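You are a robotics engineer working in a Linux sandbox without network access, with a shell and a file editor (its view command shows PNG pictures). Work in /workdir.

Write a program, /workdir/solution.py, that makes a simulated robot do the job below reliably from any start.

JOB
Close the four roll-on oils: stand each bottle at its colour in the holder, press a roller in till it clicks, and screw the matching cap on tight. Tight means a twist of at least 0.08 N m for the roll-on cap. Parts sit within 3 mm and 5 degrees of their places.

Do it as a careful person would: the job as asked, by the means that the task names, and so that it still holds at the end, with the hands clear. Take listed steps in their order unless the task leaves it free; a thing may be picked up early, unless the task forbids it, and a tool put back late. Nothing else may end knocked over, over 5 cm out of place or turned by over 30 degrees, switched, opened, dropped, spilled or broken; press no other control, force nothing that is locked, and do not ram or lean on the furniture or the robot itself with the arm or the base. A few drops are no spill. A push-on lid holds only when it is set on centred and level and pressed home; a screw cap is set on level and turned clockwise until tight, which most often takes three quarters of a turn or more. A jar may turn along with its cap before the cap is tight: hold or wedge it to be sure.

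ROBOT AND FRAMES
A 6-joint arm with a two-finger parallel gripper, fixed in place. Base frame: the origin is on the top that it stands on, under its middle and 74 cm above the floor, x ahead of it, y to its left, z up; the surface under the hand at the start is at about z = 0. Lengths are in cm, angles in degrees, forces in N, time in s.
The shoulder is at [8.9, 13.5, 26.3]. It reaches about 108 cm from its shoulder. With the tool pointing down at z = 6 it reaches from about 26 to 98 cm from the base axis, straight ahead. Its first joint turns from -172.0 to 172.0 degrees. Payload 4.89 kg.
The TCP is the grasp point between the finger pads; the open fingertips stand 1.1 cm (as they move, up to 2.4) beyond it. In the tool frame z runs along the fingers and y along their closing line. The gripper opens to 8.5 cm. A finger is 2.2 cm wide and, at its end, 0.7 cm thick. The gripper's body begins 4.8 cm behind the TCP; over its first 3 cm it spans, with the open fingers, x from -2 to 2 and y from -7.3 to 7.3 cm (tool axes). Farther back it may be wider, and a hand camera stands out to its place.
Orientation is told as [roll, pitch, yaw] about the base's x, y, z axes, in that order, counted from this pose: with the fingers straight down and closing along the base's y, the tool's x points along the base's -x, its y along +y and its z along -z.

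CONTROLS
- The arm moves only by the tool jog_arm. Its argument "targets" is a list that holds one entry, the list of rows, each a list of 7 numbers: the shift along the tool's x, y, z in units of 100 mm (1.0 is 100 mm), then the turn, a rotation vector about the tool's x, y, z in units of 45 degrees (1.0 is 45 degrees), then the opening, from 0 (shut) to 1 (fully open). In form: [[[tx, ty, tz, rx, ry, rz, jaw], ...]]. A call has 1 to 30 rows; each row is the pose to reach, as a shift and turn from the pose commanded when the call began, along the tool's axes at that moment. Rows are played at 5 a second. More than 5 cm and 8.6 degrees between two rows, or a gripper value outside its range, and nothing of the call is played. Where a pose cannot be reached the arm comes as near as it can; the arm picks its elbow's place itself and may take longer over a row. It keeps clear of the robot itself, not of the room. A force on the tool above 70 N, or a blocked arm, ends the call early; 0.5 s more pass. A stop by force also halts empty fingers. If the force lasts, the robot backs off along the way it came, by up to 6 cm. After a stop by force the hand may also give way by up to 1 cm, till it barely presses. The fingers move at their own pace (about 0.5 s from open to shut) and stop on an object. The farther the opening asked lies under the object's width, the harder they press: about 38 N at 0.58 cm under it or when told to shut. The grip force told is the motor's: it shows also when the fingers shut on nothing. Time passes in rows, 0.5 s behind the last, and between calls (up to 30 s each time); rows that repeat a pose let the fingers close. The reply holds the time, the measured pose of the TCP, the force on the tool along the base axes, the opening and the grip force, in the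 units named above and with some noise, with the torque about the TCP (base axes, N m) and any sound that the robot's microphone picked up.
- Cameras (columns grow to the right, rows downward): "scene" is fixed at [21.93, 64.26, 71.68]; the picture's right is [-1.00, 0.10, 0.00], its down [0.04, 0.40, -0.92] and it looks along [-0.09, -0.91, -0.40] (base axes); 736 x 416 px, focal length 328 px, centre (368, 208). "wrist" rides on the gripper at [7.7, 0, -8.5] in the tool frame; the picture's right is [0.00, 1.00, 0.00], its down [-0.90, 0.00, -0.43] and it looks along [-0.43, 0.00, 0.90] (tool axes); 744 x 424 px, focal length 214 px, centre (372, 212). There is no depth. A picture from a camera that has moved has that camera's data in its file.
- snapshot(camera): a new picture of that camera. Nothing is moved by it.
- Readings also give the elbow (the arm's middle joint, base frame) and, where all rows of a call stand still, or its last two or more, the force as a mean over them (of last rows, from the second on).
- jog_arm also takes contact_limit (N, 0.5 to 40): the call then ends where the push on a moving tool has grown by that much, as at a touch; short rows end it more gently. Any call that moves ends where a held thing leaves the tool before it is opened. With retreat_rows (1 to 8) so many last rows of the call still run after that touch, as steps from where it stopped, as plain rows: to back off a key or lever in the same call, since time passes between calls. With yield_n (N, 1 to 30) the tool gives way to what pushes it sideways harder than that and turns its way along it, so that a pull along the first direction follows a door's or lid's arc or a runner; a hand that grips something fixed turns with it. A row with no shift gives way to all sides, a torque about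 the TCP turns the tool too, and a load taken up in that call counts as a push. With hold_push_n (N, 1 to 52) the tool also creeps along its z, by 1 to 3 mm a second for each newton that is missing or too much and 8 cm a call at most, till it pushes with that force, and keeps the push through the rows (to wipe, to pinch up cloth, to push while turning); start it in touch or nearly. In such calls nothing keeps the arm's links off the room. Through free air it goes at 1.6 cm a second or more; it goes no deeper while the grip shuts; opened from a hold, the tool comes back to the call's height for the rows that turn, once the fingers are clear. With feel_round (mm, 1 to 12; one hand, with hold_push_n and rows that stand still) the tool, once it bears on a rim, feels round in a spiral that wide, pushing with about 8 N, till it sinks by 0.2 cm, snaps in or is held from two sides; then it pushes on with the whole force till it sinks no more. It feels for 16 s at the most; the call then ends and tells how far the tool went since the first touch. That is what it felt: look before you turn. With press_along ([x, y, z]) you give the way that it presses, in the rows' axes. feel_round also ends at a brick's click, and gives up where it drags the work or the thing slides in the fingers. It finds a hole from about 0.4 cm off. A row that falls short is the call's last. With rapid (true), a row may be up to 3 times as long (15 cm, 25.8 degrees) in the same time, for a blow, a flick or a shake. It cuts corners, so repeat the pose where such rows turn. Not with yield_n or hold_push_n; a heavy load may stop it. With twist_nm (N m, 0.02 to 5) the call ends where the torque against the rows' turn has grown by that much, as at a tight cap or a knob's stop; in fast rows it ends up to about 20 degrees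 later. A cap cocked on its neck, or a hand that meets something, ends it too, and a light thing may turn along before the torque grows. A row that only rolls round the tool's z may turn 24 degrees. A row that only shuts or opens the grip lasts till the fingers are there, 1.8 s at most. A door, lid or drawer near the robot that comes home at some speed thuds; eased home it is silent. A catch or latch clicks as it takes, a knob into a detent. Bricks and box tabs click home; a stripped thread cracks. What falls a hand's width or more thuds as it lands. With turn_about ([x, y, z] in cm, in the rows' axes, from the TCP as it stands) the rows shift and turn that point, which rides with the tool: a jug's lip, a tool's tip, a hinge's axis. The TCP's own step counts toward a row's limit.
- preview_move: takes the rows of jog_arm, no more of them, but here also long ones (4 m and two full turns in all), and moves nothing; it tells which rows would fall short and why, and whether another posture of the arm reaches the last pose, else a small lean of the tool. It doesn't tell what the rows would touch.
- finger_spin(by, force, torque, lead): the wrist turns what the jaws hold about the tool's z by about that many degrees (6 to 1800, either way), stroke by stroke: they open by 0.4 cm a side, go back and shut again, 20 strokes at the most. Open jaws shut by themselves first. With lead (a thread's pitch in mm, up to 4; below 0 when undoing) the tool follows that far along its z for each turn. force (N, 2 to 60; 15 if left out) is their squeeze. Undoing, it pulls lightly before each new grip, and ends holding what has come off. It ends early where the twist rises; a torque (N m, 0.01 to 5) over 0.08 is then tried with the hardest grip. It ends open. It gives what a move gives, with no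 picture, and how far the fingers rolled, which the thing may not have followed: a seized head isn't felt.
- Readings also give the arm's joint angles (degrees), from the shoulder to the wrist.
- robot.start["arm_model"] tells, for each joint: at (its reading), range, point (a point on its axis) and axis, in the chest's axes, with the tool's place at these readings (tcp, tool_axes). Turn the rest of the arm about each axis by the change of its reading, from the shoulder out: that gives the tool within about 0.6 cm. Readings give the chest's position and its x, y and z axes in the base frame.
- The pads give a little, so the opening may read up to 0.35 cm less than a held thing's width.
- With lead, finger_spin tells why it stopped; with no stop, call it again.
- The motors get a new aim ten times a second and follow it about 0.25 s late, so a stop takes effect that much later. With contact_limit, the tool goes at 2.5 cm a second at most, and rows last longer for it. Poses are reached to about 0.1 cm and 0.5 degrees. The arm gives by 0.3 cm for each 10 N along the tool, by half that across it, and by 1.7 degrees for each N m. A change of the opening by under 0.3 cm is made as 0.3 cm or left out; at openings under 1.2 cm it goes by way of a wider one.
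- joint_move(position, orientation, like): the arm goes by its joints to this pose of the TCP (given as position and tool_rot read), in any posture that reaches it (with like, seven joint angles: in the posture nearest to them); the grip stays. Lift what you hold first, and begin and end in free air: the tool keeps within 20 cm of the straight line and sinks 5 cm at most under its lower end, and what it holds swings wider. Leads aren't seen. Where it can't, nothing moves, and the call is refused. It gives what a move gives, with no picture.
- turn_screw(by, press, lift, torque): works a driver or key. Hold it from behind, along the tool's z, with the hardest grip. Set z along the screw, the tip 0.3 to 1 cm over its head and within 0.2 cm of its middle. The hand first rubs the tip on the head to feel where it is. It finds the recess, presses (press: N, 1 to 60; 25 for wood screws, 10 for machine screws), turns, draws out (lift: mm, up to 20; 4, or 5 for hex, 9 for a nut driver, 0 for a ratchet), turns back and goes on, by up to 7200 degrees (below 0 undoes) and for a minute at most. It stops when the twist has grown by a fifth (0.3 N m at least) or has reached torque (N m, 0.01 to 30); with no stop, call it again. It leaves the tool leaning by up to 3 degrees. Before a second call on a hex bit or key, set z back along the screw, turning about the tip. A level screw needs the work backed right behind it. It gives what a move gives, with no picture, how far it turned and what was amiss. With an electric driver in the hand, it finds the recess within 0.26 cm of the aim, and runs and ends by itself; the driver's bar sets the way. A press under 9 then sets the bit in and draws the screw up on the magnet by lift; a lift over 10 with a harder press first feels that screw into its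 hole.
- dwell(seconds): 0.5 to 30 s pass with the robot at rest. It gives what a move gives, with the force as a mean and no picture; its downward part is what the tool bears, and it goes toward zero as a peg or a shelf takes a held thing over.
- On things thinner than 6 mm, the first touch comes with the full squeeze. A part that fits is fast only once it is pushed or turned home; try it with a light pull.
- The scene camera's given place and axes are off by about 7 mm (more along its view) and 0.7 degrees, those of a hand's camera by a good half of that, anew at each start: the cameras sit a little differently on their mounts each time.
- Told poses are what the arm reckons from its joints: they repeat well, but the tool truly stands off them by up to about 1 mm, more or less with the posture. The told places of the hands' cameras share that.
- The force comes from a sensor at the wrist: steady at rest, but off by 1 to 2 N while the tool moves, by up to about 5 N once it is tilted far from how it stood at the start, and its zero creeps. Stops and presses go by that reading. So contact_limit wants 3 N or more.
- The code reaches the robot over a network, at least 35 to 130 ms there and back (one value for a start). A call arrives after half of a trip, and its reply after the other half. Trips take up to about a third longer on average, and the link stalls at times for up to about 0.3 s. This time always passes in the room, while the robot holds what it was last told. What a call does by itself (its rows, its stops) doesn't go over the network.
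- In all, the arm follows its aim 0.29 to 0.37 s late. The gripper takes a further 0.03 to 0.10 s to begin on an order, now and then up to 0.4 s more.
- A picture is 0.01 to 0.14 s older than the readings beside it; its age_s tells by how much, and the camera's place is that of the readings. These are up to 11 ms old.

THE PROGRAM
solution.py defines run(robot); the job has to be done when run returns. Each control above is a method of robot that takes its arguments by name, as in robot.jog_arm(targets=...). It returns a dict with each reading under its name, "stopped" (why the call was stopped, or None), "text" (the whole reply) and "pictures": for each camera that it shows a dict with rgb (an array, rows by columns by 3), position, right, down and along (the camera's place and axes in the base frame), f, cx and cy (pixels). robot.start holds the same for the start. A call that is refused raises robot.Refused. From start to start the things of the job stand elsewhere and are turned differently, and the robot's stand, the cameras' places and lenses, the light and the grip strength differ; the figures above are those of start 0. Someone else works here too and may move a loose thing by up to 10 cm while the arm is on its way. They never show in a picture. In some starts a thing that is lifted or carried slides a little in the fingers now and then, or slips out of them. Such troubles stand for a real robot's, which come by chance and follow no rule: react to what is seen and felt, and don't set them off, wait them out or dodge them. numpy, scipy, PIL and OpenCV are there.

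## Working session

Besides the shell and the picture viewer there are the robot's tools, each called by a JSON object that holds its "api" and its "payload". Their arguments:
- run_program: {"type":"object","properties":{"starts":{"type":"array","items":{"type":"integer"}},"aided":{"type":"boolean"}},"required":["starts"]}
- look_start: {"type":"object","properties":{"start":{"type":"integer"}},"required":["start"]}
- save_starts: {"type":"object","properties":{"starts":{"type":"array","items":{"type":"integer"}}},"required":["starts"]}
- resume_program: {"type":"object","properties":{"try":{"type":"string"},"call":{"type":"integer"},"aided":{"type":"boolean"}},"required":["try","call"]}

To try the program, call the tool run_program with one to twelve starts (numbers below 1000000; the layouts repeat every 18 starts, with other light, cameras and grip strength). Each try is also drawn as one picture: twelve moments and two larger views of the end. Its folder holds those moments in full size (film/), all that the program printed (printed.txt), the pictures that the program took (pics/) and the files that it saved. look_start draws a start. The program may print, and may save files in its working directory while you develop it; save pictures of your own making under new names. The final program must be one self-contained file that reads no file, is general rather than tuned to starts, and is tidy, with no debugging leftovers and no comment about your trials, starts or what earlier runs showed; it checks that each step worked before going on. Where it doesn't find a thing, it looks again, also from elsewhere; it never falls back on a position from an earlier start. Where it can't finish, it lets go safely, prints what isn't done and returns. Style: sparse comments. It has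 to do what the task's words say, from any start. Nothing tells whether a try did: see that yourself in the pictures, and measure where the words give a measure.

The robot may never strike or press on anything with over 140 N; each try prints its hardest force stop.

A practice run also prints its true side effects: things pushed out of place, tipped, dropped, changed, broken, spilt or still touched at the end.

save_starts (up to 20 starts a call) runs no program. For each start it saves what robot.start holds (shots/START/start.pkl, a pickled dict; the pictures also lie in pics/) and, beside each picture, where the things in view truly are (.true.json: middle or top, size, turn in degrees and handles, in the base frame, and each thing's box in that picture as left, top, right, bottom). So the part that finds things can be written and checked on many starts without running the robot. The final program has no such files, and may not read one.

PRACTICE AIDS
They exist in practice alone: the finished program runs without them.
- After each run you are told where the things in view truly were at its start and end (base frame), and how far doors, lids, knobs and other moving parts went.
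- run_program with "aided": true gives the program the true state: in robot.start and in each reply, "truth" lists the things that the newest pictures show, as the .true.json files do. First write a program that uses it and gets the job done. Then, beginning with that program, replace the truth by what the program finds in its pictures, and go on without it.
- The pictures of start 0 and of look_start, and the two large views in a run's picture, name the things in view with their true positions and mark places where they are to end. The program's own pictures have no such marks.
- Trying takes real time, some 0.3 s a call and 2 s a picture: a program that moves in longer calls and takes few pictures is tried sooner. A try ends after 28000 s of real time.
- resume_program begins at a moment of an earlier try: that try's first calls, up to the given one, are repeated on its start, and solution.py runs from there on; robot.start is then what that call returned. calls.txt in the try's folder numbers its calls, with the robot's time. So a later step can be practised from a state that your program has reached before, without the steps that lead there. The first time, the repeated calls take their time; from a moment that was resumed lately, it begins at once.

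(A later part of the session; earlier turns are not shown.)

```bash
cd /workdir && sed -n 561,1080p solution.py
```

```text
            light = np.log(sample(view.map("white"), pixels) + 5)
            total += seen * np.clip((light[..., 0] - light[..., 1]) / 0.5, -1, 1)
            count += seen
        ratings = (total / count).mean(1)
        best = poses[ratings >= ratings.max() - 0.01].mean(0)
        grid = [value + np.linspace(-1, 1, 9) * span for value, span in zip(best, (1.6, 1.2, 2.5))]
    if ratings.max() < 0.35:
        return None
    return holder.place([best[0], best[1], 0]), holder.yaw + best[2]


def spot_block(views):
    """The blue block as an obstacle (x, y, yaw, half sizes, top), or None."""
    best = (0.6, None)
    for view in views:
        contours, _ = cv2.findContours(view.mask("blue"), cv2.RETR_EXTERNAL, cv2.CHAIN_APPROX_NONE)
        for contour in (c[::3, 0] for c in contours if len(c) > 100):
            points = [view.cast(pixel, BLOCK.length) for pixel in contour]
            if any(p is None for p in points):
                continue
            points = np.array(points, np.float32)[:, :2].copy()
            middle, sides, yaw = cv2.minAreaRect(points)
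            rating = min(cv2.contourArea(points) / BLOCK.width ** 2, 1.0)
            rating -= 0.1 * np.abs(np.subtract(sides, BLOCK.width)).sum()
            if rating > best[0]:
                best = (rating, Part(BLOCK, "blue", at_height(middle, BLOCK.length / 2), yaw))
    if best[1] is None:
        return None
    block = fit_part(views, best[1], reaches=(9, 5, 3, 2))
    return (*block.centre[:2], block.yaw, BLOCK.radius, BLOCK.radius, BLOCK.length)


def inside_box(point, box, margin=0.0):
    local = (at_height(point, 0) - at_height(box, 0)) @ turn([0, 0, box[2]])
    return abs(local[0]) < box[3] + margin and abs(local[1]) < box[4] + margin


class Bench:
    """What is known of the table: the fixed things, the loose parts, and how far each oil has come."""

    def __init__(self, holder, start):
        self.holder = holder
        self.card = None
        self.block = None
        self.parts = []
        self.last_seen = None
        self.trodden = [np.zeros(3), np.array(start, float)]   # places known to be on the table
        self.done = {BOTTLE: set(), ROLLER: set(), CAP: set()}

    def seated(self, colour):
        centre = at_height(self.holder.pocket(colour), POCKET_FLOOR + BOTTLE.length / 2)
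        return Part(BOTTLE, colour, centre, self.holder.yaw)

    def level(self, point):
        """The height of the surface at this place."""
        if self.holder.covers(point):
            return HOLDER_TOP
        return BLOCK.length if self.block and inside_box(point, self.block) else 0.0

    def beyond(self, point):
        """How far the place lies outside the area that is known to be table; below 0 inside it."""
        corners = np.array(self.trodden, np.float32)[:, :2].copy()
        return -cv2.pointPolygonTest(cv2.convexHull(corners), (float(point[0]), float(point[1])), True)

    def find(self, kind, colour=None):
        return [p for p in self.parts if p.kind is kind and (kind is ROLLER or colour in (None, p.colour))]

    def missing(self):
        """Kind and colour of each loose part whose place isn't known."""
        wanted = [(kind, c) for kind in (BOTTLE, CAP) for c in COLOURS
                  if c not in self.done[kind] and not self.find(kind, c)]
        return wanted + [(ROLLER, "white")] * (len(COLOURS) - len(self.done[ROLLER]) - len(self.find(ROLLER)))

    def tallest_loose(self):
        """How high a loose part may stand, wherever it is."""
        return BOTTLE.length if len(self.done[BOTTLE]) < len(COLOURS) else CAP.length

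    def forget(self, part):
        self.parts = [p for p in self.parts if p is not part]

    def lose(self, part):
        """Forgets the part, to look for it again from where it was."""
        self.forget(part)
        self.last_seen = part.centre

    def remember(self, part):
        same = self.find(part.kind, part.colour)
        if part.kind is ROLLER:
            same = [p for p in same if apart(p.centre, part.centre) < 1.3]
        self.parts = [p for p in self.parts if p not in same] + [part]
        return part

    def card_gap(self, points):
        local = (points - self.card[0]) @ turn([0, 0, self.card[1]])
        face = local[..., 1] * np.sin(CARD_SLOPE) + local[..., 2] * np.cos(CARD_SLOPE)
        outside = np.stack([np.abs(local[..., 0]) - CARD_HALF,
                            np.max([face, -local[..., 1] - CARD_DEPTH, local[..., 2] - CARD_HEIGHT], 0)])
        return np.linalg.norm(np.maximum(outside, 0), axis=0) + np.minimum(outside.max(0), 0)

    def boxes(self, ignore=None):
        holder = self.holder
        found = [STAND, (holder.x, holder.y, holder.yaw, *HOLDER_HALF, HOLDER_TOP),
                 (holder.x, holder.y, holder.yaw, HOLDER_HALF[0] + 2.2, 1.2, 0.7)]
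        found += [self.block] if self.block else []
        for part in self.parts + [self.seated(c) for c in self.done[BOTTLE]]:
            if part is ignore:
                continue
            (x, y, z), radius, half = part.centre, part.kind.radius, part.kind.length / 2
            if part.lying:
                found.append((x, y, part.yaw, half, radius, z + radius))
            elif part.kind is not BOTTLE:
                found.append((x, y, part.yaw, radius, radius, z + half))
            else:
                neck, more = (0.8, 1.6) if part.colour in self.done[ROLLER] else (0.8, 0.0)
                neck, more = (CAP.radius, 2.0) if part.colour in self.done[CAP] else (neck, more)
                found += [(x, y, part.yaw, radius, radius, z + 2.0), (x, y, part.yaw, neck, neck, z + half + more)]
        return np.array(found, float)

    def clearance(self, spheres, boxes):
        """The least gap between spheres (x, y, z, radius) and the things on the table."""
        dx, dy = spheres[:, :1] - boxes[:, 0], spheres[:, 1:2] - boxes[:, 1]
        cos, sin = np.cos(np.radians(boxes[:, 2])), np.sin(np.radians(boxes[:, 2]))
        outside = np.stack([np.abs(dx * cos + dy * sin) - boxes[:, 3], np.abs(dy * cos - dx * sin) - boxes[:, 4],
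                            spheres[:, 2:3] - boxes[:, 5]])
        gaps = (np.linalg.norm(np.maximum(outside, 0), axis=0) + np.minimum(outside.max(0), 0)).min(1)
        if self.card:
            gaps = np.minimum(gaps, self.card_gap(spheres[:, :3]) - 0.3)
        return float((gaps - spheres[:, 3]).min())

    def backdrop(self, view):
        """Mask of the holder, of what stands in it, and of the card."""
        shape = view.rgb.shape[:2]
        mask = np.zeros(shape, np.uint8)
        for colour in self.done[BOTTLE]:
            bottle = self.seated(colour)
            for rise in (0.0, 2.0):
                mask |= silhouette(view, replace(bottle, centre=bottle.centre + rise * UP), 0, shape, 3)
        faces = [self.holder.place(rectangle(s, LABEL_OFF, 2.3, 1.15, HOLDER_TOP)[0]) for s in SLOTS]
        faces.append(self.holder.place(rectangle(0, 0, HOLDER_HALF[0] + 2.4, 1.4, 0.4)[0]))
        if self.card:
            slope = np.array([0, -np.cos(CARD_SLOPE), np.sin(CARD_SLOPE)])
            sheet = np.array([[x, 0, 0] + up * slope for x in np.linspace(-21, 21, 22) for up in np.arange(0.5, 30)])
            faces.append(sheet @ turn([0, 0, self.card[1]]).T + self.card[0])
        for face in faces:
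            face = face[(face - view.position) @ view.axes[:, 2] > 2]
            if len(face) > 2:
                cv2.fillConvexPoly(mask, cv2.convexHull(np.round(view.project(face)).astype(np.int32)), 1)
        return mask

    def patches(self, view, explained):
        """Coloured or bright patches that nothing known accounts for: colour, mask and the mask's origin."""
        grey = cv2.GaussianBlur(view.map("white"), (0, 0), 0.8)
        masks = [(c, view.mask(c)) for c in COLOURS]
        masks += [("white", (grey > least).astype(np.uint8)) for least in (205, 135, 170, 100, 240, 70)]
        for colour, mask in masks:
            _, labels, stats, middles = cv2.connectedComponentsWithStats(mask)
            for index in np.nonzero((stats[1:, 4] > 40) & (stats[1:, 4] < 15000))[0] + 1:
                left, top, width, height, count = stats[index]
                point = view.cast(middles[index], 1.0)
                if point is None or apart(point, view.position) > 1.3 * view.position[2]:
                    continue
                patch = labels[top:top + height, left:left + width] == index
                if explained[top:top + height, left:left + width][patch].mean() < 0.5 and view.shows(middles[index], 5):
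                    yield colour, np.pad(patch, 12).astype(np.uint8), np.array([left - 12, top - 12])

    def scan(self, views):
        """Finds the things in the pictures that aren't where they were thought to be."""
        new, old = spot_block(views), self.block
        if new and (not old or apart(new, old) > 1.5 or abs(wrap(new[2] - old[2], 90)) > 8):
            self.block = new
        sure = [p for p in self.parts if rated(views, p).rating > 0.4]
        for view in views:
            explained = self.backdrop(view)
            for part in sure:
                explained |= silhouette(view, part, 0, explained.shape, 3)
            for colour, patch, origin in self.patches(view, explained):
                kinds = [(ROLLER, colour), (CAP, "pink")] if colour == "white" else [(BOTTLE, colour), (CAP, colour)]
                options = [guess for kind, shade in kinds if shade not in self.done[kind]
                           for guess in guesses(view, kind, shade, patch, origin, self.level)]
                options = [rated([view], fit_part([view], guess)) for guess in options]
                options = [settle(views, p) for p in options if p.rating > SURE]
                part = max(options, key=lambda p: p.rating, default=None)
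                if part is None or part.rating < SURE:
                    continue
                rivals = [p for p in sure if p.kind is part.kind is not ROLLER and p.colour == part.colour]
                if all(rated(views, p).rating < part.rating for p in rivals):
                    sure = [p for p in sure if p not in rivals] + [self.remember(part)]
                    explained |= silhouette(view, part, 0, explained.shape, 3)


# ---------------------------------------------------------------- the arm

FULL_GAP = 8.5
CAMERA_OUT = 7.7
UPPER_ARM, FOREARM = 42.5, 39.2
WRIST_BACK, WRIST_LINK, FOREARM_ASIDE = 24.2, 10.0, 12.7
MAST, MAST_RADIUS = (-12.0, -14.0), 13.0   # the forearm keeps this far from the robot's mast


def tip_reach(gap):
    """How far the fingertips stand beyond the TCP at this opening."""
    return np.sqrt(5.75 ** 2 - (3.7 - (FULL_GAP - gap) / 2) ** 2) - 3.3


def tip_corners(position, axes, gap):
    corners = [(x, side * gap / 2, tip_reach(gap)) for x in (-1.1, 1.1) for side in (-1, 1)]
    return np.array(corners) @ axes.T + position


@lru_cache(maxsize=None)
def hand_spheres(gap):
    """Spheres (x, y, z, radius) in the tool frame that cover the gripper and its camera."""
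    tip, half = tip_reach(gap), gap / 2
    finger = [(x, half + 0.35, tip - back, 0.4 + 0.07 * back) for x in (-0.7, 0.7) for back in (0.4, 1.2, 2.1, 3.0)]
    finger += [(x, half + 0.85 + 1.2 * s, tip - 0.95 - 3.4 * s, 0.48 + 0.4 * s)
               for x in (-0.3, 0.3) for s in (0, 0.2, 0.45, 0.7)]
    finger += [(x, half + 1.0, tip - 4.2, 1.0) for x in (-0.9, 0.9)]
    finger += [(0, y, z, 1.0) for y, z in np.linspace((half + 2.3, tip - 5.0), (6.2, tip - 9.4), 5)]
    finger += [(x, y, z, 0.9) for x in (-1.1, 1.1) for y, z in np.linspace((half + 0.75, tip - 5.3), (1.6, -7.3), 3)]
    finger += [(-4.6, 1.3, z, 1.3) for z in (-8.5, -11.0)]
    body = [(0, 0, -10.5, 4.2), (0, 0, -14.5, 4.2), (0, 0, -19.0, 4.5), (7.6, 0, -9.2, 2.9), (4.5, 0, -10.5, 2.0)]
    return np.array(finger + [(x, -y, z, r) for x, y, z, r in finger] + body)


class Trouble(Exception):
    """A step did not go as planned; the job goes on from a fresh look."""


class Hopeless(Trouble):
    """Trying again at once would not help."""


class NoWay(Trouble):
    """The arm can't get to a pose, and has not set out."""


class Arm:
    """Moves the tool through poses (x, y, z, yaw, lean)."""

    def __init__(self, robot):
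        self.robot = robot
        self.mount = np.zeros(6)
        self.jaw = FULL_GAP
        model = {k: np.array(v, float) for k, v in robot.start["arm_model"].items()}
        self.shoulder = np.array(robot.start["chest position"], float) + model["point"][0]
        self.offset = abs((model["tcp"] - model["point"][0]) @ model["axis"][1])
        self.clicks = []   # where the tool was when something snapped home
        self.note(robot.start)
        self.camera = (robot.start["pictures"]["wrist"]["position"] - self.position) @ self.axes

    def note(self, reply):
        self.position = np.array(reply["position"], float)
        self.axes = Rotation.from_euler("xyz", reply["tool_rot"], degrees=True).as_matrix() @ TOOL_DOWN
        self.gap = float(reply["finger_gap"])
        if any(word in str(reply.get("heard")) for word in ("snap", "click")):
            self.clicks.append(self.position)
        unturned = reply["joint angles"][0] - reply["joint angles"][6]
        self.yaw = unturned + wrap(bearing(self.axes[:, 1]) - 90 - unturned)
        self.lean = float(np.degrees(np.arctan2(-self.axes[:, 2] @ heading(self.yaw), -self.axes[2, 2])))
        return reply

    def swing(self, p):
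        """The first joint's angle with the wrist over p: the yaw of an unturned wrist."""
        reach = max(apart(p, self.shoulder), self.offset + 1)
        return bearing(np.asarray(p)[:2] - self.shoulder[:2]) - np.degrees(np.arcsin(self.offset / reach))

    def wrist(self, pose):
        """The wrist's middle, the first joint's angle, the wrist link's direction and the last joint's angle."""
        axes = tool(*pose[3:])
        middle = pose[:3] - WRIST_BACK * axes[:, 2]
        swing = self.swing(middle)
        link = unit(np.cross(heading(swing + 90), axes[:, 2]))
        return middle, swing, link, bearing([link @ axes[:, 0], -link @ axes[:, 1]])

    def unwound(self, pose):
        """The same pose, its yaw counted as the last joint gets there."""
        _, swing, _, roll = self.wrist(pose)
        return np.array([*pose[:3], swing - roll + wrap(pose[3] - swing + roll), pose[4]])

    def posture(self, pose):
        """Points along the wrist and the forearm, and whether the arm can take this pose."""
        middle, swing, link, roll = self.wrist(pose)
        corner = middle + WRIST_LINK * link
        end = corner - FOREARM_ASIDE * heading(swing + 90)
        out, up = (end - self.shoulder) @ heading(swing), end[2] - self.shoulder[2]
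        span = np.hypot(out, up)
        bend = (UPPER_ARM ** 2 + span ** 2 - FOREARM ** 2) / (2 * UPPER_ARM * span)
        rise = np.arctan2(up, out) + np.arccos(min(bend, 1.0))
        elbow = self.shoulder + UPPER_ARM * (np.cos(rise) * heading(swing) + np.sin(rise) * UP)
        links = np.concatenate([np.linspace(middle, corner, 3), np.linspace(corner, end, 3)[1:],
                                np.linspace(end, elbow, 7)[1:]])
        free = np.linalg.norm(links[:, :2] - MAST, axis=1).min() > MAST_RADIUS
        return links, free and abs(roll) < 170 and out > 9 and 15.3 < span < UPPER_ARM + FOREARM - 0.7

    def pose(self, position=None):
        return np.array([*(self.position if position is None else position), self.yaw, self.lean])

    def row(self, pose):
        shift = self.axes.T @ (pose[:3] - self.position) / 10
        rotation = Rotation.from_matrix(self.axes.T @ tool(*pose[3:])).as_rotvec(degrees=True) / 45
        return [float(v) for v in (*shift, *rotation, np.clip(self.jaw / FULL_GAP, 0, 1))]

    def jog(self, rows, **options):
        reply = self.note(self.robot.jog_arm(targets=[rows], **options))
        return reply["stopped"] or ("out of reach" if "out of reach" in reply["text"] else None)

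    def steps(self, poses, length, angle):
        """The way to each of the poses in turn, cut into steps."""
        legs = []
        for first, last in zip([self.pose(), *poses], poses):
            change = last - first
            count = int(np.ceil(max(np.linalg.norm(change[:3]) / length, np.hypot(*change[3:]) / angle, 1)))
            legs.append(list(np.linspace(first, last, count + 1)[1:]))
        return legs

    def can_follow(self, poses):
        rows = np.array([self.row(pose) for leg in self.steps(poses, 12.0, 40.0) for pose in leg][:30])
        for before, row in zip(rows, rows[1:]):
            if np.linalg.norm(row[3:6] - before[3:6]) > 4:   # the turn goes on past a half turn
                row[3:6] -= 8 * unit(row[3:6])
        return "fall short" not in self.robot.preview_move(targets=[rows.tolist()])["text"]

    def follow(self, poses, step=4.0, **options):
        """Goes through the poses, pausing at each; returns why it stopped early, or None."""
        path = [pose for leg in self.steps(poses, step, 7.0) for pose in leg + 2 * leg[-1:]][:-1]
        while path:
            count = len(path) if len(path) <= 30 else 20
            if stopped := self.jog([self.row(p) for p in path[:count]], **options):
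                return stopped
            path = path[count:]
        return None

    def stay(self, rows, jaw=None, **options):
        """Rows that stand still: to work the fingers or to press."""
        self.jaw = self.jaw if jaw is None else jaw
        return self.jog([[0.0] * 6 + [float(np.clip(self.jaw / FULL_GAP, 0, 1))]] * rows, **options)

    def spin(self, by, lead, **options):
        """Turns what is between the fingers along its thread; gives how far, and why it stopped."""
        reply = self.note(self.robot.finger_spin(by=by, force=15, lead=float(np.sign(by) * lead), **options))
        return abs(float(reply["fingers rolled"])), reply["stopped"] or ""

    def view(self, reply):
        """The hand camera's picture, placed by the tool's own reading so that both share their error."""
        picture = dict(reply["pictures"]["wrist"], position=self.position + self.axes @ self.camera)
        return View(picture, self.mount, tip_corners(self.position, self.axes, self.gap))

    def look(self):
        return self.view(self.robot.snapshot(camera="wrist"))


# ---------------------------------------------------------------- looking, picking and putting

TIP = 2.4                                          # fingertips beyond the TCP, nearly shut
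TIP_HEIGHT = {BOTTLE: 3.2, CAP: 1.3, ROLLER: 1.0}  # on a standing part
TIPPING_LEAN = {BOTTLE: 50, CAP: 55, ROLLER: 60}
PLAY = 1.4                                         # how much wider than a part the fingers open
SAG = 2.0                                          # how far a held part may slide down unnoticed
BORDER = 4.0                                       # how far outside the known table a part may be tried
FOLDED = 31.0                                      # a leaning wrist nearer the shoulder may meet the robot's body


def raised(pose, by):
    return pose + [0, 0, by, 0, 0]


@dataclass
class Grip:
    """A way to take a part: the tool's yaw against the part's, and the fingertips `ahead` of its middle."""
    turned: float = 0.0
    lean: float = 0.0
    play: float = PLAY
    ahead: float = 0.0

    def span(self, part):
        askew = np.radians(self.turned if part.lying else 0.0)
        return float(2 * part.kind.radius * abs(np.cos(askew)) + part.kind.length * abs(np.sin(askew)))

    def gap(self, part):
        return self.span(part) + self.play

    def pose(self, part):
        yaw, slant = part.yaw + self.turned, abs(np.sin(np.radians(self.lean)))
        height = 0.2 + 1.1 * slant if part.lying else TIP_HEIGHT[part.kind] + 0.5 * slant
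        tips = part.centre + (height - part.half_height) * UP + self.ahead * heading(yaw)
        return np.array([*(tips - TIP * tool(yaw, self.lean)[:, 2]), yaw, self.lean])


def tipping_grip(part):
    """The leaning grip from which a part is turned a quarter toward upright, and its tilt after that."""
    if not part.lying:
        return Grip(lean=50), 90.0
    lean = TIPPING_LEAN[part.kind]
    return Grip(lean=lean, ahead=max(0.4 + 1.1 * np.cos(np.radians(lean)) - part.kind.length / 2, -0.6)), 0.0


def in_hand(part, pose):
    """The part as the fingers centre and square it, told from the tool."""
    centre = (part.centre - pose[:3]) @ tool(*pose[3:]) * [1, 0, 1]
    yaw = 90.0 * round(wrap(part.yaw - pose[3]) / 90) if part.lying else 0.0
    return replace(part, centre=centre, yaw=yaw, tilt=part.tilt - pose[4])


def carrying_pose(load, part):
    """The pose that brings the load to where the part is."""
    yaw, lean = part.yaw - load.yaw, part.tilt - load.tilt
    return np.array([*(part.centre - tool(yaw, lean) @ load.centre), yaw, lean])


def resting(part, place, yaw, tilt, level=0.0):
    part = replace(part, yaw=yaw, tilt=tilt)
    return replace(part, centre=at_height(place, level + part.half_height))


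class Hand:
    """Looks, picks and puts, keeping clear of what is on the bench."""

    def __init__(self, arm, bench):
        self.arm = arm
        self.bench = bench
        self.load = None
        self.barred = []   # poses that the arm could not get to

    def carried(self):
        arm, load = self.arm, self.load
        return replace(load, centre=arm.position + arm.axes @ load.centre,
                       yaw=load.yaw + arm.yaw, tilt=load.tilt + arm.lean)

    def clearance(self, pose, gap, boxes, load=None, floor=None):
        """How near the arm and its load come to anything at this pose; above a floor, the load may sag."""
        axes, hand = tool(*pose[3:]), hand_spheres(round(gap, 1))
        groups = [(hand[:, :3] @ axes.T + pose[:3], hand[:, 3]), (self.arm.posture(pose)[0], 5.5)]
        if load:
            reach = load.kind.length / 2 - load.kind.radius
            along = turn([0, 0, load.yaw + pose[3]]) @ turn([0, load.tilt + pose[4], 0]) @ UP
            middles = pose[:3] + axes @ load.centre + np.linspace(-reach, reach, 4)[:, None] * along
            groups.append((middles - (floor is not None) * SAG * UP, 1.3 * load.kind.radius))
        spheres = np.concatenate([np.column_stack([p, np.broadcast_to(r, len(p))]) for p, r in groups])
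        least = self.bench.clearance(spheres, boxes)
        return least if floor is None else min(least, np.min(spheres[:, 2] - spheres[:, 3]) - floor)

    def room(self, pose, gap, boxes, load=None, floor=None):
        """The clearance at this pose, or -inf if it is out of reach."""
        barred = any(np.linalg.norm(pose[:3] - p[:3]) < 2.5 and abs(wrap(pose[3] - p[3])) + abs(pose[4] - p[4]) < 14
                     for p in self.barred)
        return -np.inf if barred or not self.arm.posture(pose)[1] else self.clearance(pose, gap, boxes, load, floor)

    def shaft_room(self, pose, gap, boxes, load=None):
        """The clearance all the way down to this pose."""
        if (least := self.room(pose, gap, boxes, load)) < 0:
            return least
        return min(least, *(self.room(raised(pose, by), gap, boxes, load) for by in (1.5, 4, 8)))

    def move(self, *poses, **options):
        stopped = self.arm.follow(poses, **options)
        self.check_grip()
        if stopped or np.linalg.norm(self.arm.position - poses[-1][:3]) > 0.6:
            raise Trouble(f"the arm did not get there ({stopped or 'it fell short'})")

    def lower(self, pose, limit=4.0, step=0.4):
        """Goes down to the pose; tells whether it touched something on the way."""
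        stopped = self.arm.follow([pose], step=step, contact_limit=limit)
        self.check_grip()
        return bool(stopped)

    def check_grip(self):
        if self.load and self.arm.gap < self.load.kind.width - 0.5:
            part, self.load = self.carried(), None
            self.bench.last_seen = part.centre
            raise Trouble(f"the {part} slipped out of the fingers")

    def crossing(self, goal, gap, bulge):
        """The lowest clear way across to above the goal, bent outward by `bulge`; None if there is none."""
        arm, boxes, floor = self.arm, self.bench.boxes(), self.bench.tallest_loose()
        start = arm.pose()
        count = int((apart(start, goal) + 2 * bulge) / 5 + np.hypot(*(goal - start)[3:]) / 16) + 2
        for height in np.arange(min(start[2], goal[2]), 40, 1.0):
            first, last = (raised(p, max(height - p[2], 0)) for p in (start, goal))
            middle = (first + last) / 2
            middle[:2] += bulge * unit(middle[:2] - arm.shoulder[:2])
            line = [*np.linspace(first, middle, count), *np.linspace(last, middle, count)]
            if all(self.clearance(p, gap, boxes, self.load, floor) > 0.9 for p in line):
                return [first, middle, last] if bulge else [first, last]
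        return None

    def go(self, pose, jaw=None, lowest=0.0):
        """Rises, crosses and comes down to the pose, if it can go on from there to `lowest` under it."""
        arm, goal = self.arm, self.arm.unwound(pose)
        for bulge in (0, 8, 16):
            way = self.crossing(goal, max(arm.gap, jaw or 0.0), bulge)
            if way and arm.can_follow(way + [raised(goal, -lowest)]):
                break
        else:
            self.barred += [goal, raised(goal, -lowest)]
            raise NoWay("no clear way for the arm")
        if way[0][2] > arm.position[2] + 0.2:
            self.move(way[0], step=2.5)
        arm.jaw = arm.jaw if jaw is None else jaw
        self.move(*way[1:])
        if way[-1][2] > goal[2] + 0.1:
            self.move(goal, step=0.5 if self.load else 1.0, contact_limit=8.0)

    def look_at(self, point, height, turns=(0, 40, -40, 90, -90)):
        """A picture of this place from about this height, or None if the camera can't get there."""
        boxes = self.bench.boxes()
        for rise, turned, ahead in itertools.product((0, 4, 9, 15), turns, (3.0, 8.0, 14.0)):
            yaw = self.arm.swing(point) + turned
            pose = np.array([*at_height(point + (CAMERA_OUT - ahead) * heading(yaw), height + rise), yaw, 0.0])
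            if self.room(pose, FULL_GAP, boxes) > 2.5:
                with suppress(NoWay):
                    self.go(pose, FULL_GAP)
                    return self.arm.look()
        return None

    def best_grip(self, part, plumb=False):
        """The best way to take the part from above, and its rating; (None, -inf) if there is no room."""
        if part.lying:
            turns = [(side + askew, cost + abs(askew) / 60) for askew in (0, 15, -15, 30, -30)
                     for side, cost in ((0, 0.0), (180, 0.1), (90, 0.7), (-90, 0.7))]
        elif part.kind is BOTTLE:
```

```bash
cd /workdir && sed -n 1081,1540p solution.py
```

```text
            turns = [(t, 0.0) for t in (0, 90, 180, 270)]
        else:
            turns = [(self.arm.swing(part.centre) - part.yaw + t, 0.0) for t in range(-150, 151, 30)]
        boxes, best = self.bench.boxes(part), (None, -np.inf)
        leans, shifts = ((0,), (0,)) if plumb else ((0, 15, -15, 30, -30), (0, 1, -1))
        for shift, lean, play, (turned, cost) in itertools.product(shifts, leans, (PLAY, 0.7), turns):
            roomy = part.kind is BOTTLE and part.lying and abs(wrap(turned, 180)) < 45
            grip = Grip(turned, lean, play, shift * (1.7 if roomy else 0.55))
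            pose, gap = grip.pose(part), grip.gap(part)
            cost += abs(lean) / 60 + 0.7 * (PLAY - play) + 0.35 * abs(shift)
            cost += abs(wrap(pose[3] - self.arm.swing(pose))) / 1500
            if gap <= FULL_GAP and 1.0 - cost > best[1] and (room := self.shaft_room(pose, gap, boxes)) > 0.1:
                best = max(best, (grip, min(room, 1.0) - cost), key=lambda b: b[1])
        return best

    def hover(self, part, grip):
        """Takes the open fingers over the part and looks; gives the part as it lies now, or None if it has gone."""
        bench = self.bench
        pose, gap, boxes = grip.pose(part), grip.gap(part), bench.boxes()
        rise = next((by for by in np.arange(2.0, 12.0, 0.5)
                     if self.clearance(raised(pose, by), gap, boxes, floor=bench.tallest_loose()) > 0.9), 12.0)
        self.go(raised(pose, rise), gap, rise)
        view = self.arm.look()
        bench.lose(part)
        seen = settle([view], fit_part([view], part, reaches=(9, 6)))
        if seen.rating > SURE:
            bench.remember(seen)
        bench.scan([view])
        return seen if seen in bench.parts else None

    def pick(self, part, grip):
        """Takes the part; False if a close look shows that it has to be taken another way."""
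        arm = self.arm
        try:
            seen = self.hover(part, grip)
        except NoWay:
            return False
        if seen is None or seen.upright != part.upright:
            return False
        if abs(wrap(seen.yaw - part.yaw)) > 90 and abs(grip.lean) < 45:
            grip = replace(grip, turned=grip.turned + 180)
        pose = arm.unwound(grip.pose(seen))
        if abs(pose[3] - arm.yaw) > 20 or self.shaft_room(pose, grip.gap(seen), self.bench.boxes(seen)) < 0.05:
            return False
        above = np.array([*pose[:2], arm.position[2], *pose[3:]])
        self.move(above)
        if self.lower(pose, limit=6.0, step=0.5) and arm.position[2] > pose[2] + 0.3:
            self.barred.append(pose)
            raise Trouble(f"the hand met something on its way down to the {seen}")
        self.close_on(seen, grip)
        self.bench.forget(seen)
        self.move(above, step=1.5)
        return True

    def close_on(self, part, grip):
        arm = self.arm
        arm.stay(4, jaw=part.kind.width - 1.0)
        if not part.kind.width - 0.35 < (gap := arm.gap) < grip.span(part) + 0.25:
            arm.stay(2, jaw=grip.gap(part))
            raise Trouble(f"the fingers shut to {gap:.1f} cm instead of on the {part}")
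        self.load = in_hand(part, arm.pose())

    def release(self):
        """Opens the fingers and lifts them off the part."""
        arm, part = self.arm, self.carried()
        self.load = None
        arm.stay(3, jaw=arm.gap + PLAY)
        tips = arm.position[2] + TIP * arm.axes[2, 2] - 1.1 * abs(arm.axes[2, 0])
        self.move(raised(arm.pose(), part.centre[2] + part.half_height + 1.2 - tips), step=1.5)

    def put(self, part):
        """Sets the load down on the table, as this part."""
        pose = self.arm.unwound(carrying_pose(self.load, part))
        self.go(raised(pose, SAG + 0.5), lowest=SAG + 0.5)
        if not any(self.lower(raised(pose, -depth), 3.0, step) for depth, step in ((0.12, 0.3), (1.0, 0.1))):
            self.barred.append(pose)
            raise Trouble(f"no table under the {part}")
        self.bench.remember(replace(part, laid=True))
        self.release()

    def let_go(self):
        """Sets the load down wherever the hand is."""
        self.bench.last_seen = self.carried().centre
        self.load = None
        self.lower(self.arm.pose(at_height(self.arm.position, TIP + 0.3)), limit=3.0)
        self.arm.stay(3, jaw=self.arm.gap + PLAY)
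        self.arm.follow([raised(self.arm.pose(), 8.0)], step=1.5)

    def tipping_room(self, part, boxes):
        """The clearance for tipping the part up where it lies."""
        grip, tilt = tipping_grip(part)
        pose, gap = grip.pose(part), grip.gap(part)
        if (room := self.shaft_room(pose, gap, boxes)) < 0:
            return room
        load = in_hand(part, pose)
        after = carrying_pose(load, resting(part, part.centre, part.yaw, tilt))
        if apart(self.arm.wrist(after)[0], self.arm.shoulder) < FOLDED:
            return -np.inf
        return min(room, self.shaft_room(after, gap, boxes, load))

    def free_spot(self, tilt):
        """The load as it would rest with this tilt in a place where it is easy to take up again."""
        arm, bench, load = self.arm, self.bench, self.load
        boxes, best = bench.boxes(), (0.3, None)
        grid = [bench.holder.place([x, y, 0]) for x in np.arange(-45, 46, 3.0) for y in np.arange(-12, 40, 3.0)]
        grid = [p for p in grid if bench.beyond(p) < BORDER and bench.clearance(np.array([[*p, 3.5]]), boxes) > 0]
        costs = [apart(p, arm.position) / 40 + max(bench.beyond(p) + 1.5, 0) / 4
                 + max(abs(apart(p, arm.shoulder) - 52) - 8, 0) / 10 for p in grid]
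        options = [(cost + abs(turned) / 60, p, arm.swing(p) + turned)
                   for cost, p in zip(costs, grid) for turned in (0, 25, -25, 50, -50)]
        for _, place, yaw in sorted(options, key=lambda option: option[0]):
            part = resting(load, place, yaw, tilt)
            room = np.inf if part.upright else self.tipping_room(part, boxes)
            if room > best[0]:
                room = min(room, self.shaft_room(carrying_pose(load, part), arm.gap + PLAY, boxes, load))
            best = max(best, (room, part), key=lambda b: b[0])
            if room > 2.0:
                break
        if best[1] is None:
            raise Trouble(f"no free place for the {load}")
        return best[1]


# ---------------------------------------------------------------- the job

HIGH = 32.0
PARKED = 24.0
LOOKING_HEIGHT = 13.8
# x and y in the holder's frame, and the hand's turn
LOOKOUTS = ((30, 0, 0), (15, 15, 0), (-10, 15, 0), (-27, 0, 0), (-10, -7, 60), (10, -7, 60), (42, 12, 0), (42, -10, 0),
            (25, 28, 0), (0, 30, 0), (-25, 22, 0), (-30, -12, -60), (0, -7, -90), (0, 6, 120), (26, -14, -60))
MOUTH = {BOTTLE: HOLDER_TOP, ROLLER: 7.6, CAP: 9.2}   # height of a part's foot as it starts to go in
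ENTERED = {BOTTLE: 1.8, ROLLER: 7.3, CAP: 7.3}        # once it is surely in
HOME = {BOTTLE: POCKET_FLOOR, ROLLER: 6.9, CAP: 6.3}  # and once it is home
FLANGE = 7.75                                         # the top of a seated roller's flange
SIDE = {BOTTLE: (1.2, 3.7, 5.5), ROLLER: (0.7, 8.0, 8.5), CAP: (1.2, 8.7, 9.3)}   # radius and heights in sight at home
SIDE_STEPS = [radius * heading(angle) for radius, step in ((0.09, 60), (0.2, 45)) for angle in range(0, 361, step)]
STEPS = {BOTTLE: "stand the {} bottle in the holder", ROLLER: "press a roller into the {} bottle",
         CAP: "screw the {} cap on"}
CAP_TORQUE = 0.12
THREAD_LEAD = 2.5
LEAST_TURN = 360
ATTEMPTS = 5


def find_holder(arm):
    """Looks for the holder from high up, first where the start's pictures hint at it; gives it and the picture."""
    start = arm.robot.start
    hints = [spot_holder(view) for view in (arm.view(start), View(start["pictures"]["scene"], np.zeros(6)))]
    places = [holder.place([0, 0, 0]) for rating, holder in sorted(hints, key=lambda h: -h[0]) if rating > 0.5]
    places += [arm.shoulder + 48 * heading(angle) for angle in (-35, -65, -85, 0, 35, 70)]
    arm.follow([arm.pose(at_height(arm.position, max(arm.position[2], HIGH)))])
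    for place in places:
        for _ in range(3):
            yaw = arm.swing(place)
            pose = np.array([*at_height(place + 3 * heading(yaw), HIGH), yaw, 0.0])
            if not arm.can_follow([pose]) or arm.follow([pose]):
                break
            view = arm.look()
            rating, holder = spot_holder(view)
            if rating < 0.5:
                break
            if rating > 0.8 and apart(place, holder.place([0, 0, 0])) < 8:
                return holder, view
            place = holder.place([0, 0, 0])
    raise Trouble("the holder is nowhere to be seen")


class Job:
    def __init__(self, arm, holder):
        self.arm = arm
        self.bench = Bench(holder, arm.robot.start["position"])
        self.hand = Hand(arm, self.bench)
        self.unseen = []                            # what the last whole search did not find
        self.turned = dict.fromkeys(COLOURS, 0.0)   # how far each cap is on its thread

    def survey(self, overview):
        """Maps the bench, and calibrates the hand camera on the holder."""
        arm, bench, hand = self.arm, self.bench, self.hand
        bench.card = spot_card([overview], bench.holder)
        wide = [hand.look_at(bench.holder.place([x, y, 0]), 22) for x, y in ((22, 6), (-2, 8), (-24, 6))]
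        wide = [view for view in wide if view]
        bench.card = spot_card(wide + [overview], bench.holder)
        middle = bench.holder.place([0, 0.5, 0])
        square = wrap(bench.holder.yaw - arm.swing(middle), 90)
        for height in (11.5, 14.0, 17.0):
            close = [hand.look_at(middle, height, (square + t, square + t + 20, square + t - 20)) for t in (90, 0, -90)]
            close = [view for view in close if view]
            if len(close) > 1:
                holder, mount, misfit = fit_holder(close + wide + [overview], bench.holder, np.zeros(6), calibrate=True)
                if misfit < 0.5 and np.linalg.norm(mount[3:]) < 2.5:
                    break
        else:
            raise Trouble("the holder can't be measured")
        bench.holder, arm.mount = holder, mount
        for view in wide + [overview]:
            view.set_mount(mount)
        bench.card = spot_card(wide + [overview], holder) or bench.card
        bench.block = spot_block(wide + [overview])
        bench.scan(wide)
        self.find_missing()
        bench.trodden += [p.centre for p in bench.parts] + list(holder.place(rectangle(0, 0, *HOLDER_HALF, 0)[0]))

    def search(self, found):
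        """Looks round, first where something was last seen, until `found` says so."""
        bench, last = self.bench, self.bench.last_seen
        looks = [(bench.holder.place([x, y, 0]), 16, turned) for x, y, turned in LOOKOUTS]
        if last is not None:
            looks.sort(key=lambda look: apart(look[0], last))
            looks = [(last, 14, 0), (last, 20, 100), (last, 14, -100), *looks]
        for look in looks:
            if found():
                return
            self.scan_from(*look)

    def scan_from(self, point, height, turned):
        if view := self.hand.look_at(point, height, (turned, turned + 40, turned - 40)):
            self.bench.scan([view])

    def find_missing(self):
        """Searches until each loose part has a known place, as any of them may be in the hand's way."""
        self.search(lambda: len(self.bench.missing()) <= len(self.unseen))
        self.unseen = self.bench.missing()

    def fetch(self, kind, colour):
        """Takes up the part, upright and from straight above; one that lies is first stood up on the table."""
        bench, hand = self.bench, self.hand
        for _ in range(16):
            self.search(lambda: bench.find(kind, colour))
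            if not (parts := bench.find(kind, colour)):
                raise Hopeless(f"no {kind.name} for the {colour} oil is to be seen")
            part = max(parts, key=self.readiness)
            if part.upright and (grip := hand.best_grip(part, plumb=True)[0]):
                if hand.pick(part, grip):
                    return
            elif self.can_tip(part):
                grip, tilt = tipping_grip(part)
                if hand.pick(part, grip):
                    held = hand.carried()
                    hand.put(resting(held, held.centre, held.yaw, tilt))
            elif grip := hand.best_grip(part)[0]:
                if hand.pick(part, grip):
                    self.set_aside()
            else:
                bench.lose(part)
                raise Hopeless(f"no room to take the {part}")
        raise Trouble(f"the {kind.name} for the {colour} oil won't stand up")

    def can_tip(self, part):
        if part.upright or self.bench.level(part.centre) > 0 or self.bench.beyond(part.centre) > BORDER + 1:
            return False
        outward = abs(wrap(part.yaw - self.arm.swing(part.centre))) < 60
        return outward and self.hand.tipping_room(part, self.bench.boxes(part)) > (0.2 if part.laid else 1.5)

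    def readiness(self, part):
        return 4 * part.upright + 2 * self.can_tip(part) + max(self.hand.best_grip(part)[1], -9)

    def set_aside(self):
        """Puts the held part down in a free place, in the attitude of rest that is nearest."""
        part = self.hand.carried()
        tilt = min((0.0, part.kind.lying_tilt, 180.0), key=lambda t: abs(t - part.tilt))
        for _ in range(5):
            with suppress(NoWay):
                return self.hand.put(self.hand.free_spot(tilt))
        raise Trouble(f"no way to put the {part} down")

    def over_pocket(self, pose_at, gap, lowest, load=None):
        """Goes to the pose, of those square to the holder, that has most room."""
        boxes = self.bench.boxes()
        poses = [pose_at(self.bench.holder.yaw + turned) for turned in (-90, 0, 180, 90)]
        for pose in sorted(poses, key=lambda p: -min(self.hand.room(p, gap, boxes, load), 0.5)):
            with suppress(NoWay):
                return self.hand.go(pose, None if load else gap, lowest)
        raise Trouble("no way to the holder")

    def line_up(self, place, height, yaw):
        """Brings the held part's foot to this height, truly over the place."""
        hand, arm = self.hand, self.arm
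        if hand.lower(carrying_pose(hand.load, resting(hand.load, place, yaw, 0.0, height))):
            return
        for _ in range(3):
            error = at_height(place - hand.carried().foot, 0)
            if np.linalg.norm(error) < 0.025:
                break
            hand.move(arm.pose(arm.position + error))

    def bring(self, colour):
        """Carries the held part to just over its pocket or bottle."""
        arm, load, holder = self.arm, self.hand.load, self.bench.holder
        kind, place = load.kind, holder.pocket(colour)
        above = MOUTH[kind] + SAG + 1.0
        self.over_pocket(lambda yaw: carrying_pose(load, resting(load, place, yaw, 0.0, above)),
                         arm.gap, above - HOME[kind], load)
        yaw = arm.yaw - wrap(arm.yaw - holder.yaw, 90)
        self.line_up(place, MOUTH[kind] + 0.25, yaw)
        if kind is CAP:
            self.line_up(place, FLANGE + 0.25, yaw)

    def bears_within(self, limit):
        """Lowers the held part till it bears; tells whether its foot is then under the limit."""
        hand = self.hand
        deepest = raised(self.arm.pose(), HOME[hand.load.kind] - 0.8 - hand.carried().foot[2])
        if not self.clicked() and not hand.lower(deepest, step=0.3):
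            raise Trouble(f"nothing bears the {hand.load}")
        return self.clicked() or hand.carried().foot[2] < limit

    def sink(self):
        """Lowers the held part into place, feeling for the way in where it bears too soon."""
        arm, hand, kind = self.arm, self.hand, self.hand.load.kind
        aim = arm.position
        if self.bears_within(HOME[kind] + 0.25 if kind is BOTTLE else ENTERED[kind]):
            return
        if hand.carried().foot[2] > MOUTH[kind] + 0.5:
            raise Trouble(f"the {hand.load} bears too soon; it may have slid in the fingers")
        arm.stay(10, hold_push_n=8, feel_round=3)
        hand.check_grip()
        self.ease_off()
        for step in SIDE_STEPS:
            if self.bears_within(ENTERED[kind]):
                return
            height = arm.position[2] + 0.35
            hand.move(arm.pose(at_height(arm.position, height)), arm.pose(at_height(aim + step, height)))
        raise Trouble(f"the {hand.load} does not go in")

    def clicked(self):
        """Whether the held part is a roller that has been heard to click here."""
        return self.hand.load.kind is ROLLER and any(apart(p, self.arm.position) < 2 for p in self.arm.clicks)

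    def ease_off(self):
        self.arm.stay(6, hold_push_n=1.5)

    def stand_bottle(self, colour):
        self.hand.release()
        if not self.inspect(BOTTLE, colour):
            raise Trouble(f"the {colour} bottle is not in its pocket")

    def press_roller(self, retaken):
        """Presses till it clicks. One that doesn't is left to be squared, or taken away if it has been."""
        for force in (28, 40):
            self.arm.stay(8, hold_push_n=force)
            if clicked := self.clicked():
                break
        self.ease_off()
        if clicked or not retaken:
            self.hand.release()
        if not clicked:
            raise Trouble("the roller did not click")

    def screw_cap(self, colour):
        """Turns the cap till it is tight. One that binds short of its thread's end is turned back and left on."""
        arm, hand = self.arm, self.hand
        arm.stay(5, hold_push_n=4)
        hand.check_grip()
        hand.load = None
        rolled, stopped = arm.spin(900, THREAD_LEAD, torque=CAP_TORQUE)
        turned = self.turned[colour] + rolled
        tight = "torque" in stopped and turned > LEAST_TURN
        if stopped and not tight:
            turned -= arm.spin(-turned - 90, THREAD_LEAD)[0]
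            if arm.gap < CAP.width + 0.2:
                self.ease_off()
        self.turned[colour] = max(turned, 0.0) if stopped else 0.0
        arm.stay(2, jaw=CAP.width + PLAY)
        hand.move(raised(arm.pose(), 3.5), step=1.5)
        if not tight:
            raise Trouble(f"the {colour} cap did not come tight")

    def shows(self, view, kind, colour):
        """Whether the picture has the part at its place in the holder, told by the colour of its side."""
        holder, (radius, low, high) = self.bench.holder, SIDE[kind]
        foot = holder.pocket(colour)
        toward = bearing(view.position - foot)
        side = [foot + radius * heading(toward + angle) + z * UP
                for angle in range(-30, 31, 15) for z in np.linspace(low, high, 4)]
        slot = SLOTS[holder.colours.index(colour)]
        label = holder.place([[slot + x, LABEL_OFF, HOLDER_TOP] for x in (-1.6, 0, 1.6)])
        own, full = (np.median(sample(view.map(colour), p) / (sample(view.map("white"), p) + 1))
                     for p in (view.project(side), view.project(label)))
        if kind is ROLLER:
            return own < 0.33 * full and self.shows(view, BOTTLE, colour)
        return own > 0.45 * full

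    def inspect(self, kind, colour):
        """Looks from close by whether the part is at its place in the holder."""
        above = at_height(self.bench.holder.pocket(colour), LOOKING_HEIGHT)
        self.over_pocket(lambda yaw: np.array([*above, yaw, 0.0]), 4.0, 4.5)
        return self.shows(self.arm.look(), kind, colour)

    def found_at_place(self, kind, colour):
        """The part, if it is seen and felt to stand loosely at its place in the holder."""
        arm, holder = self.arm, self.bench.holder
        if not self.inspect(kind, colour):
            return None
        above = arm.pose()
        arm.stay(4, jaw=0.0)
        touched = self.hand.lower(arm.pose(at_height(above, HOME[kind] + kind.length - 0.25 + TIP)), 3.0, 0.2)
        centre = at_height(holder.pocket(colour), arm.position[2] - TIP - kind.length / 2)
        self.hand.move(above, step=1.5)
        return Part(kind, "white" if kind is ROLLER else colour, centre, holder.yaw) if touched else None

    def retake(self, part):
        """Grips the part under the hand, first from the other two sides to square it."""
        arm, hand = self.arm, self.hand
        facing = arm.yaw - wrap(arm.yaw - part.yaw, 90)
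        for yaw in (facing + np.copysign(90, arm.swing(part.centre) - facing), facing):
            if hand.load:
                hand.release()
            grip = Grip(yaw - part.yaw)
            arm.jaw = grip.gap(part)
            hand.move(arm.pose(at_height(part.centre, LOOKING_HEIGHT)))
            hand.move(np.array([*at_height(part.centre, LOOKING_HEIGHT), yaw, 0.0]))
            hand.lower(grip.pose(part), limit=6.0)
            hand.close_on(part, grip)

    def fit(self, kind, colour, found=None):
        if found:
            self.retake(found)
        else:
            self.fetch(kind, colour)
            self.bring(colour)
        self.sink()
        if kind is BOTTLE:
            self.stand_bottle(colour)
        elif kind is ROLLER:
            self.press_roller(bool(found))
        else:
            self.screw_cap(colour)
        self.bench.done[kind].add(colour)
        self.hand.barred.clear()

    def cap_on_neck(self):
        """Whether a held cap is so far down that it may have caught the thread and would lift its bottle."""
        if not self.hand.load or self.hand.load.kind is not CAP:
            return False
        foot = self.hand.carried().foot
        return apart(foot, self.bench.holder.pocket(self.hand.load.colour)) < 0.6 and foot[2] < MOUTH[CAP] - 0.3

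    def recover(self):
        """Gets the hand clear and empty."""
        arm, hand = self.arm, self.hand
        if self.cap_on_neck():
            hand.load = None
        if not hand.load:
            arm.stay(3, jaw=max(arm.jaw, CAP.width + PLAY))
        arm.follow([raised(arm.pose(), max(15.0 - arm.position[2], 4.0))], step=1.5)
        with suppress(Trouble, arm.robot.Refused):
            hand.check_grip()
            if hand.load:
                self.set_aside()
        if hand.load:
            hand.let_go()

    def fit_all(self, kind, colours):
        """Fits this kind of part to these oils, the easiest first."""
        bench, failures, mishap = self.bench, dict.fromkeys(colours, 0), None
        while left := [c for c in colours if c not in bench.done[kind] and failures[c] < ATTEMPTS]:
            colour = mishap[0] if mishap else left[0]
            try:
                found = self.found_at_place(kind, colour) if mishap else None
                if not found:
```

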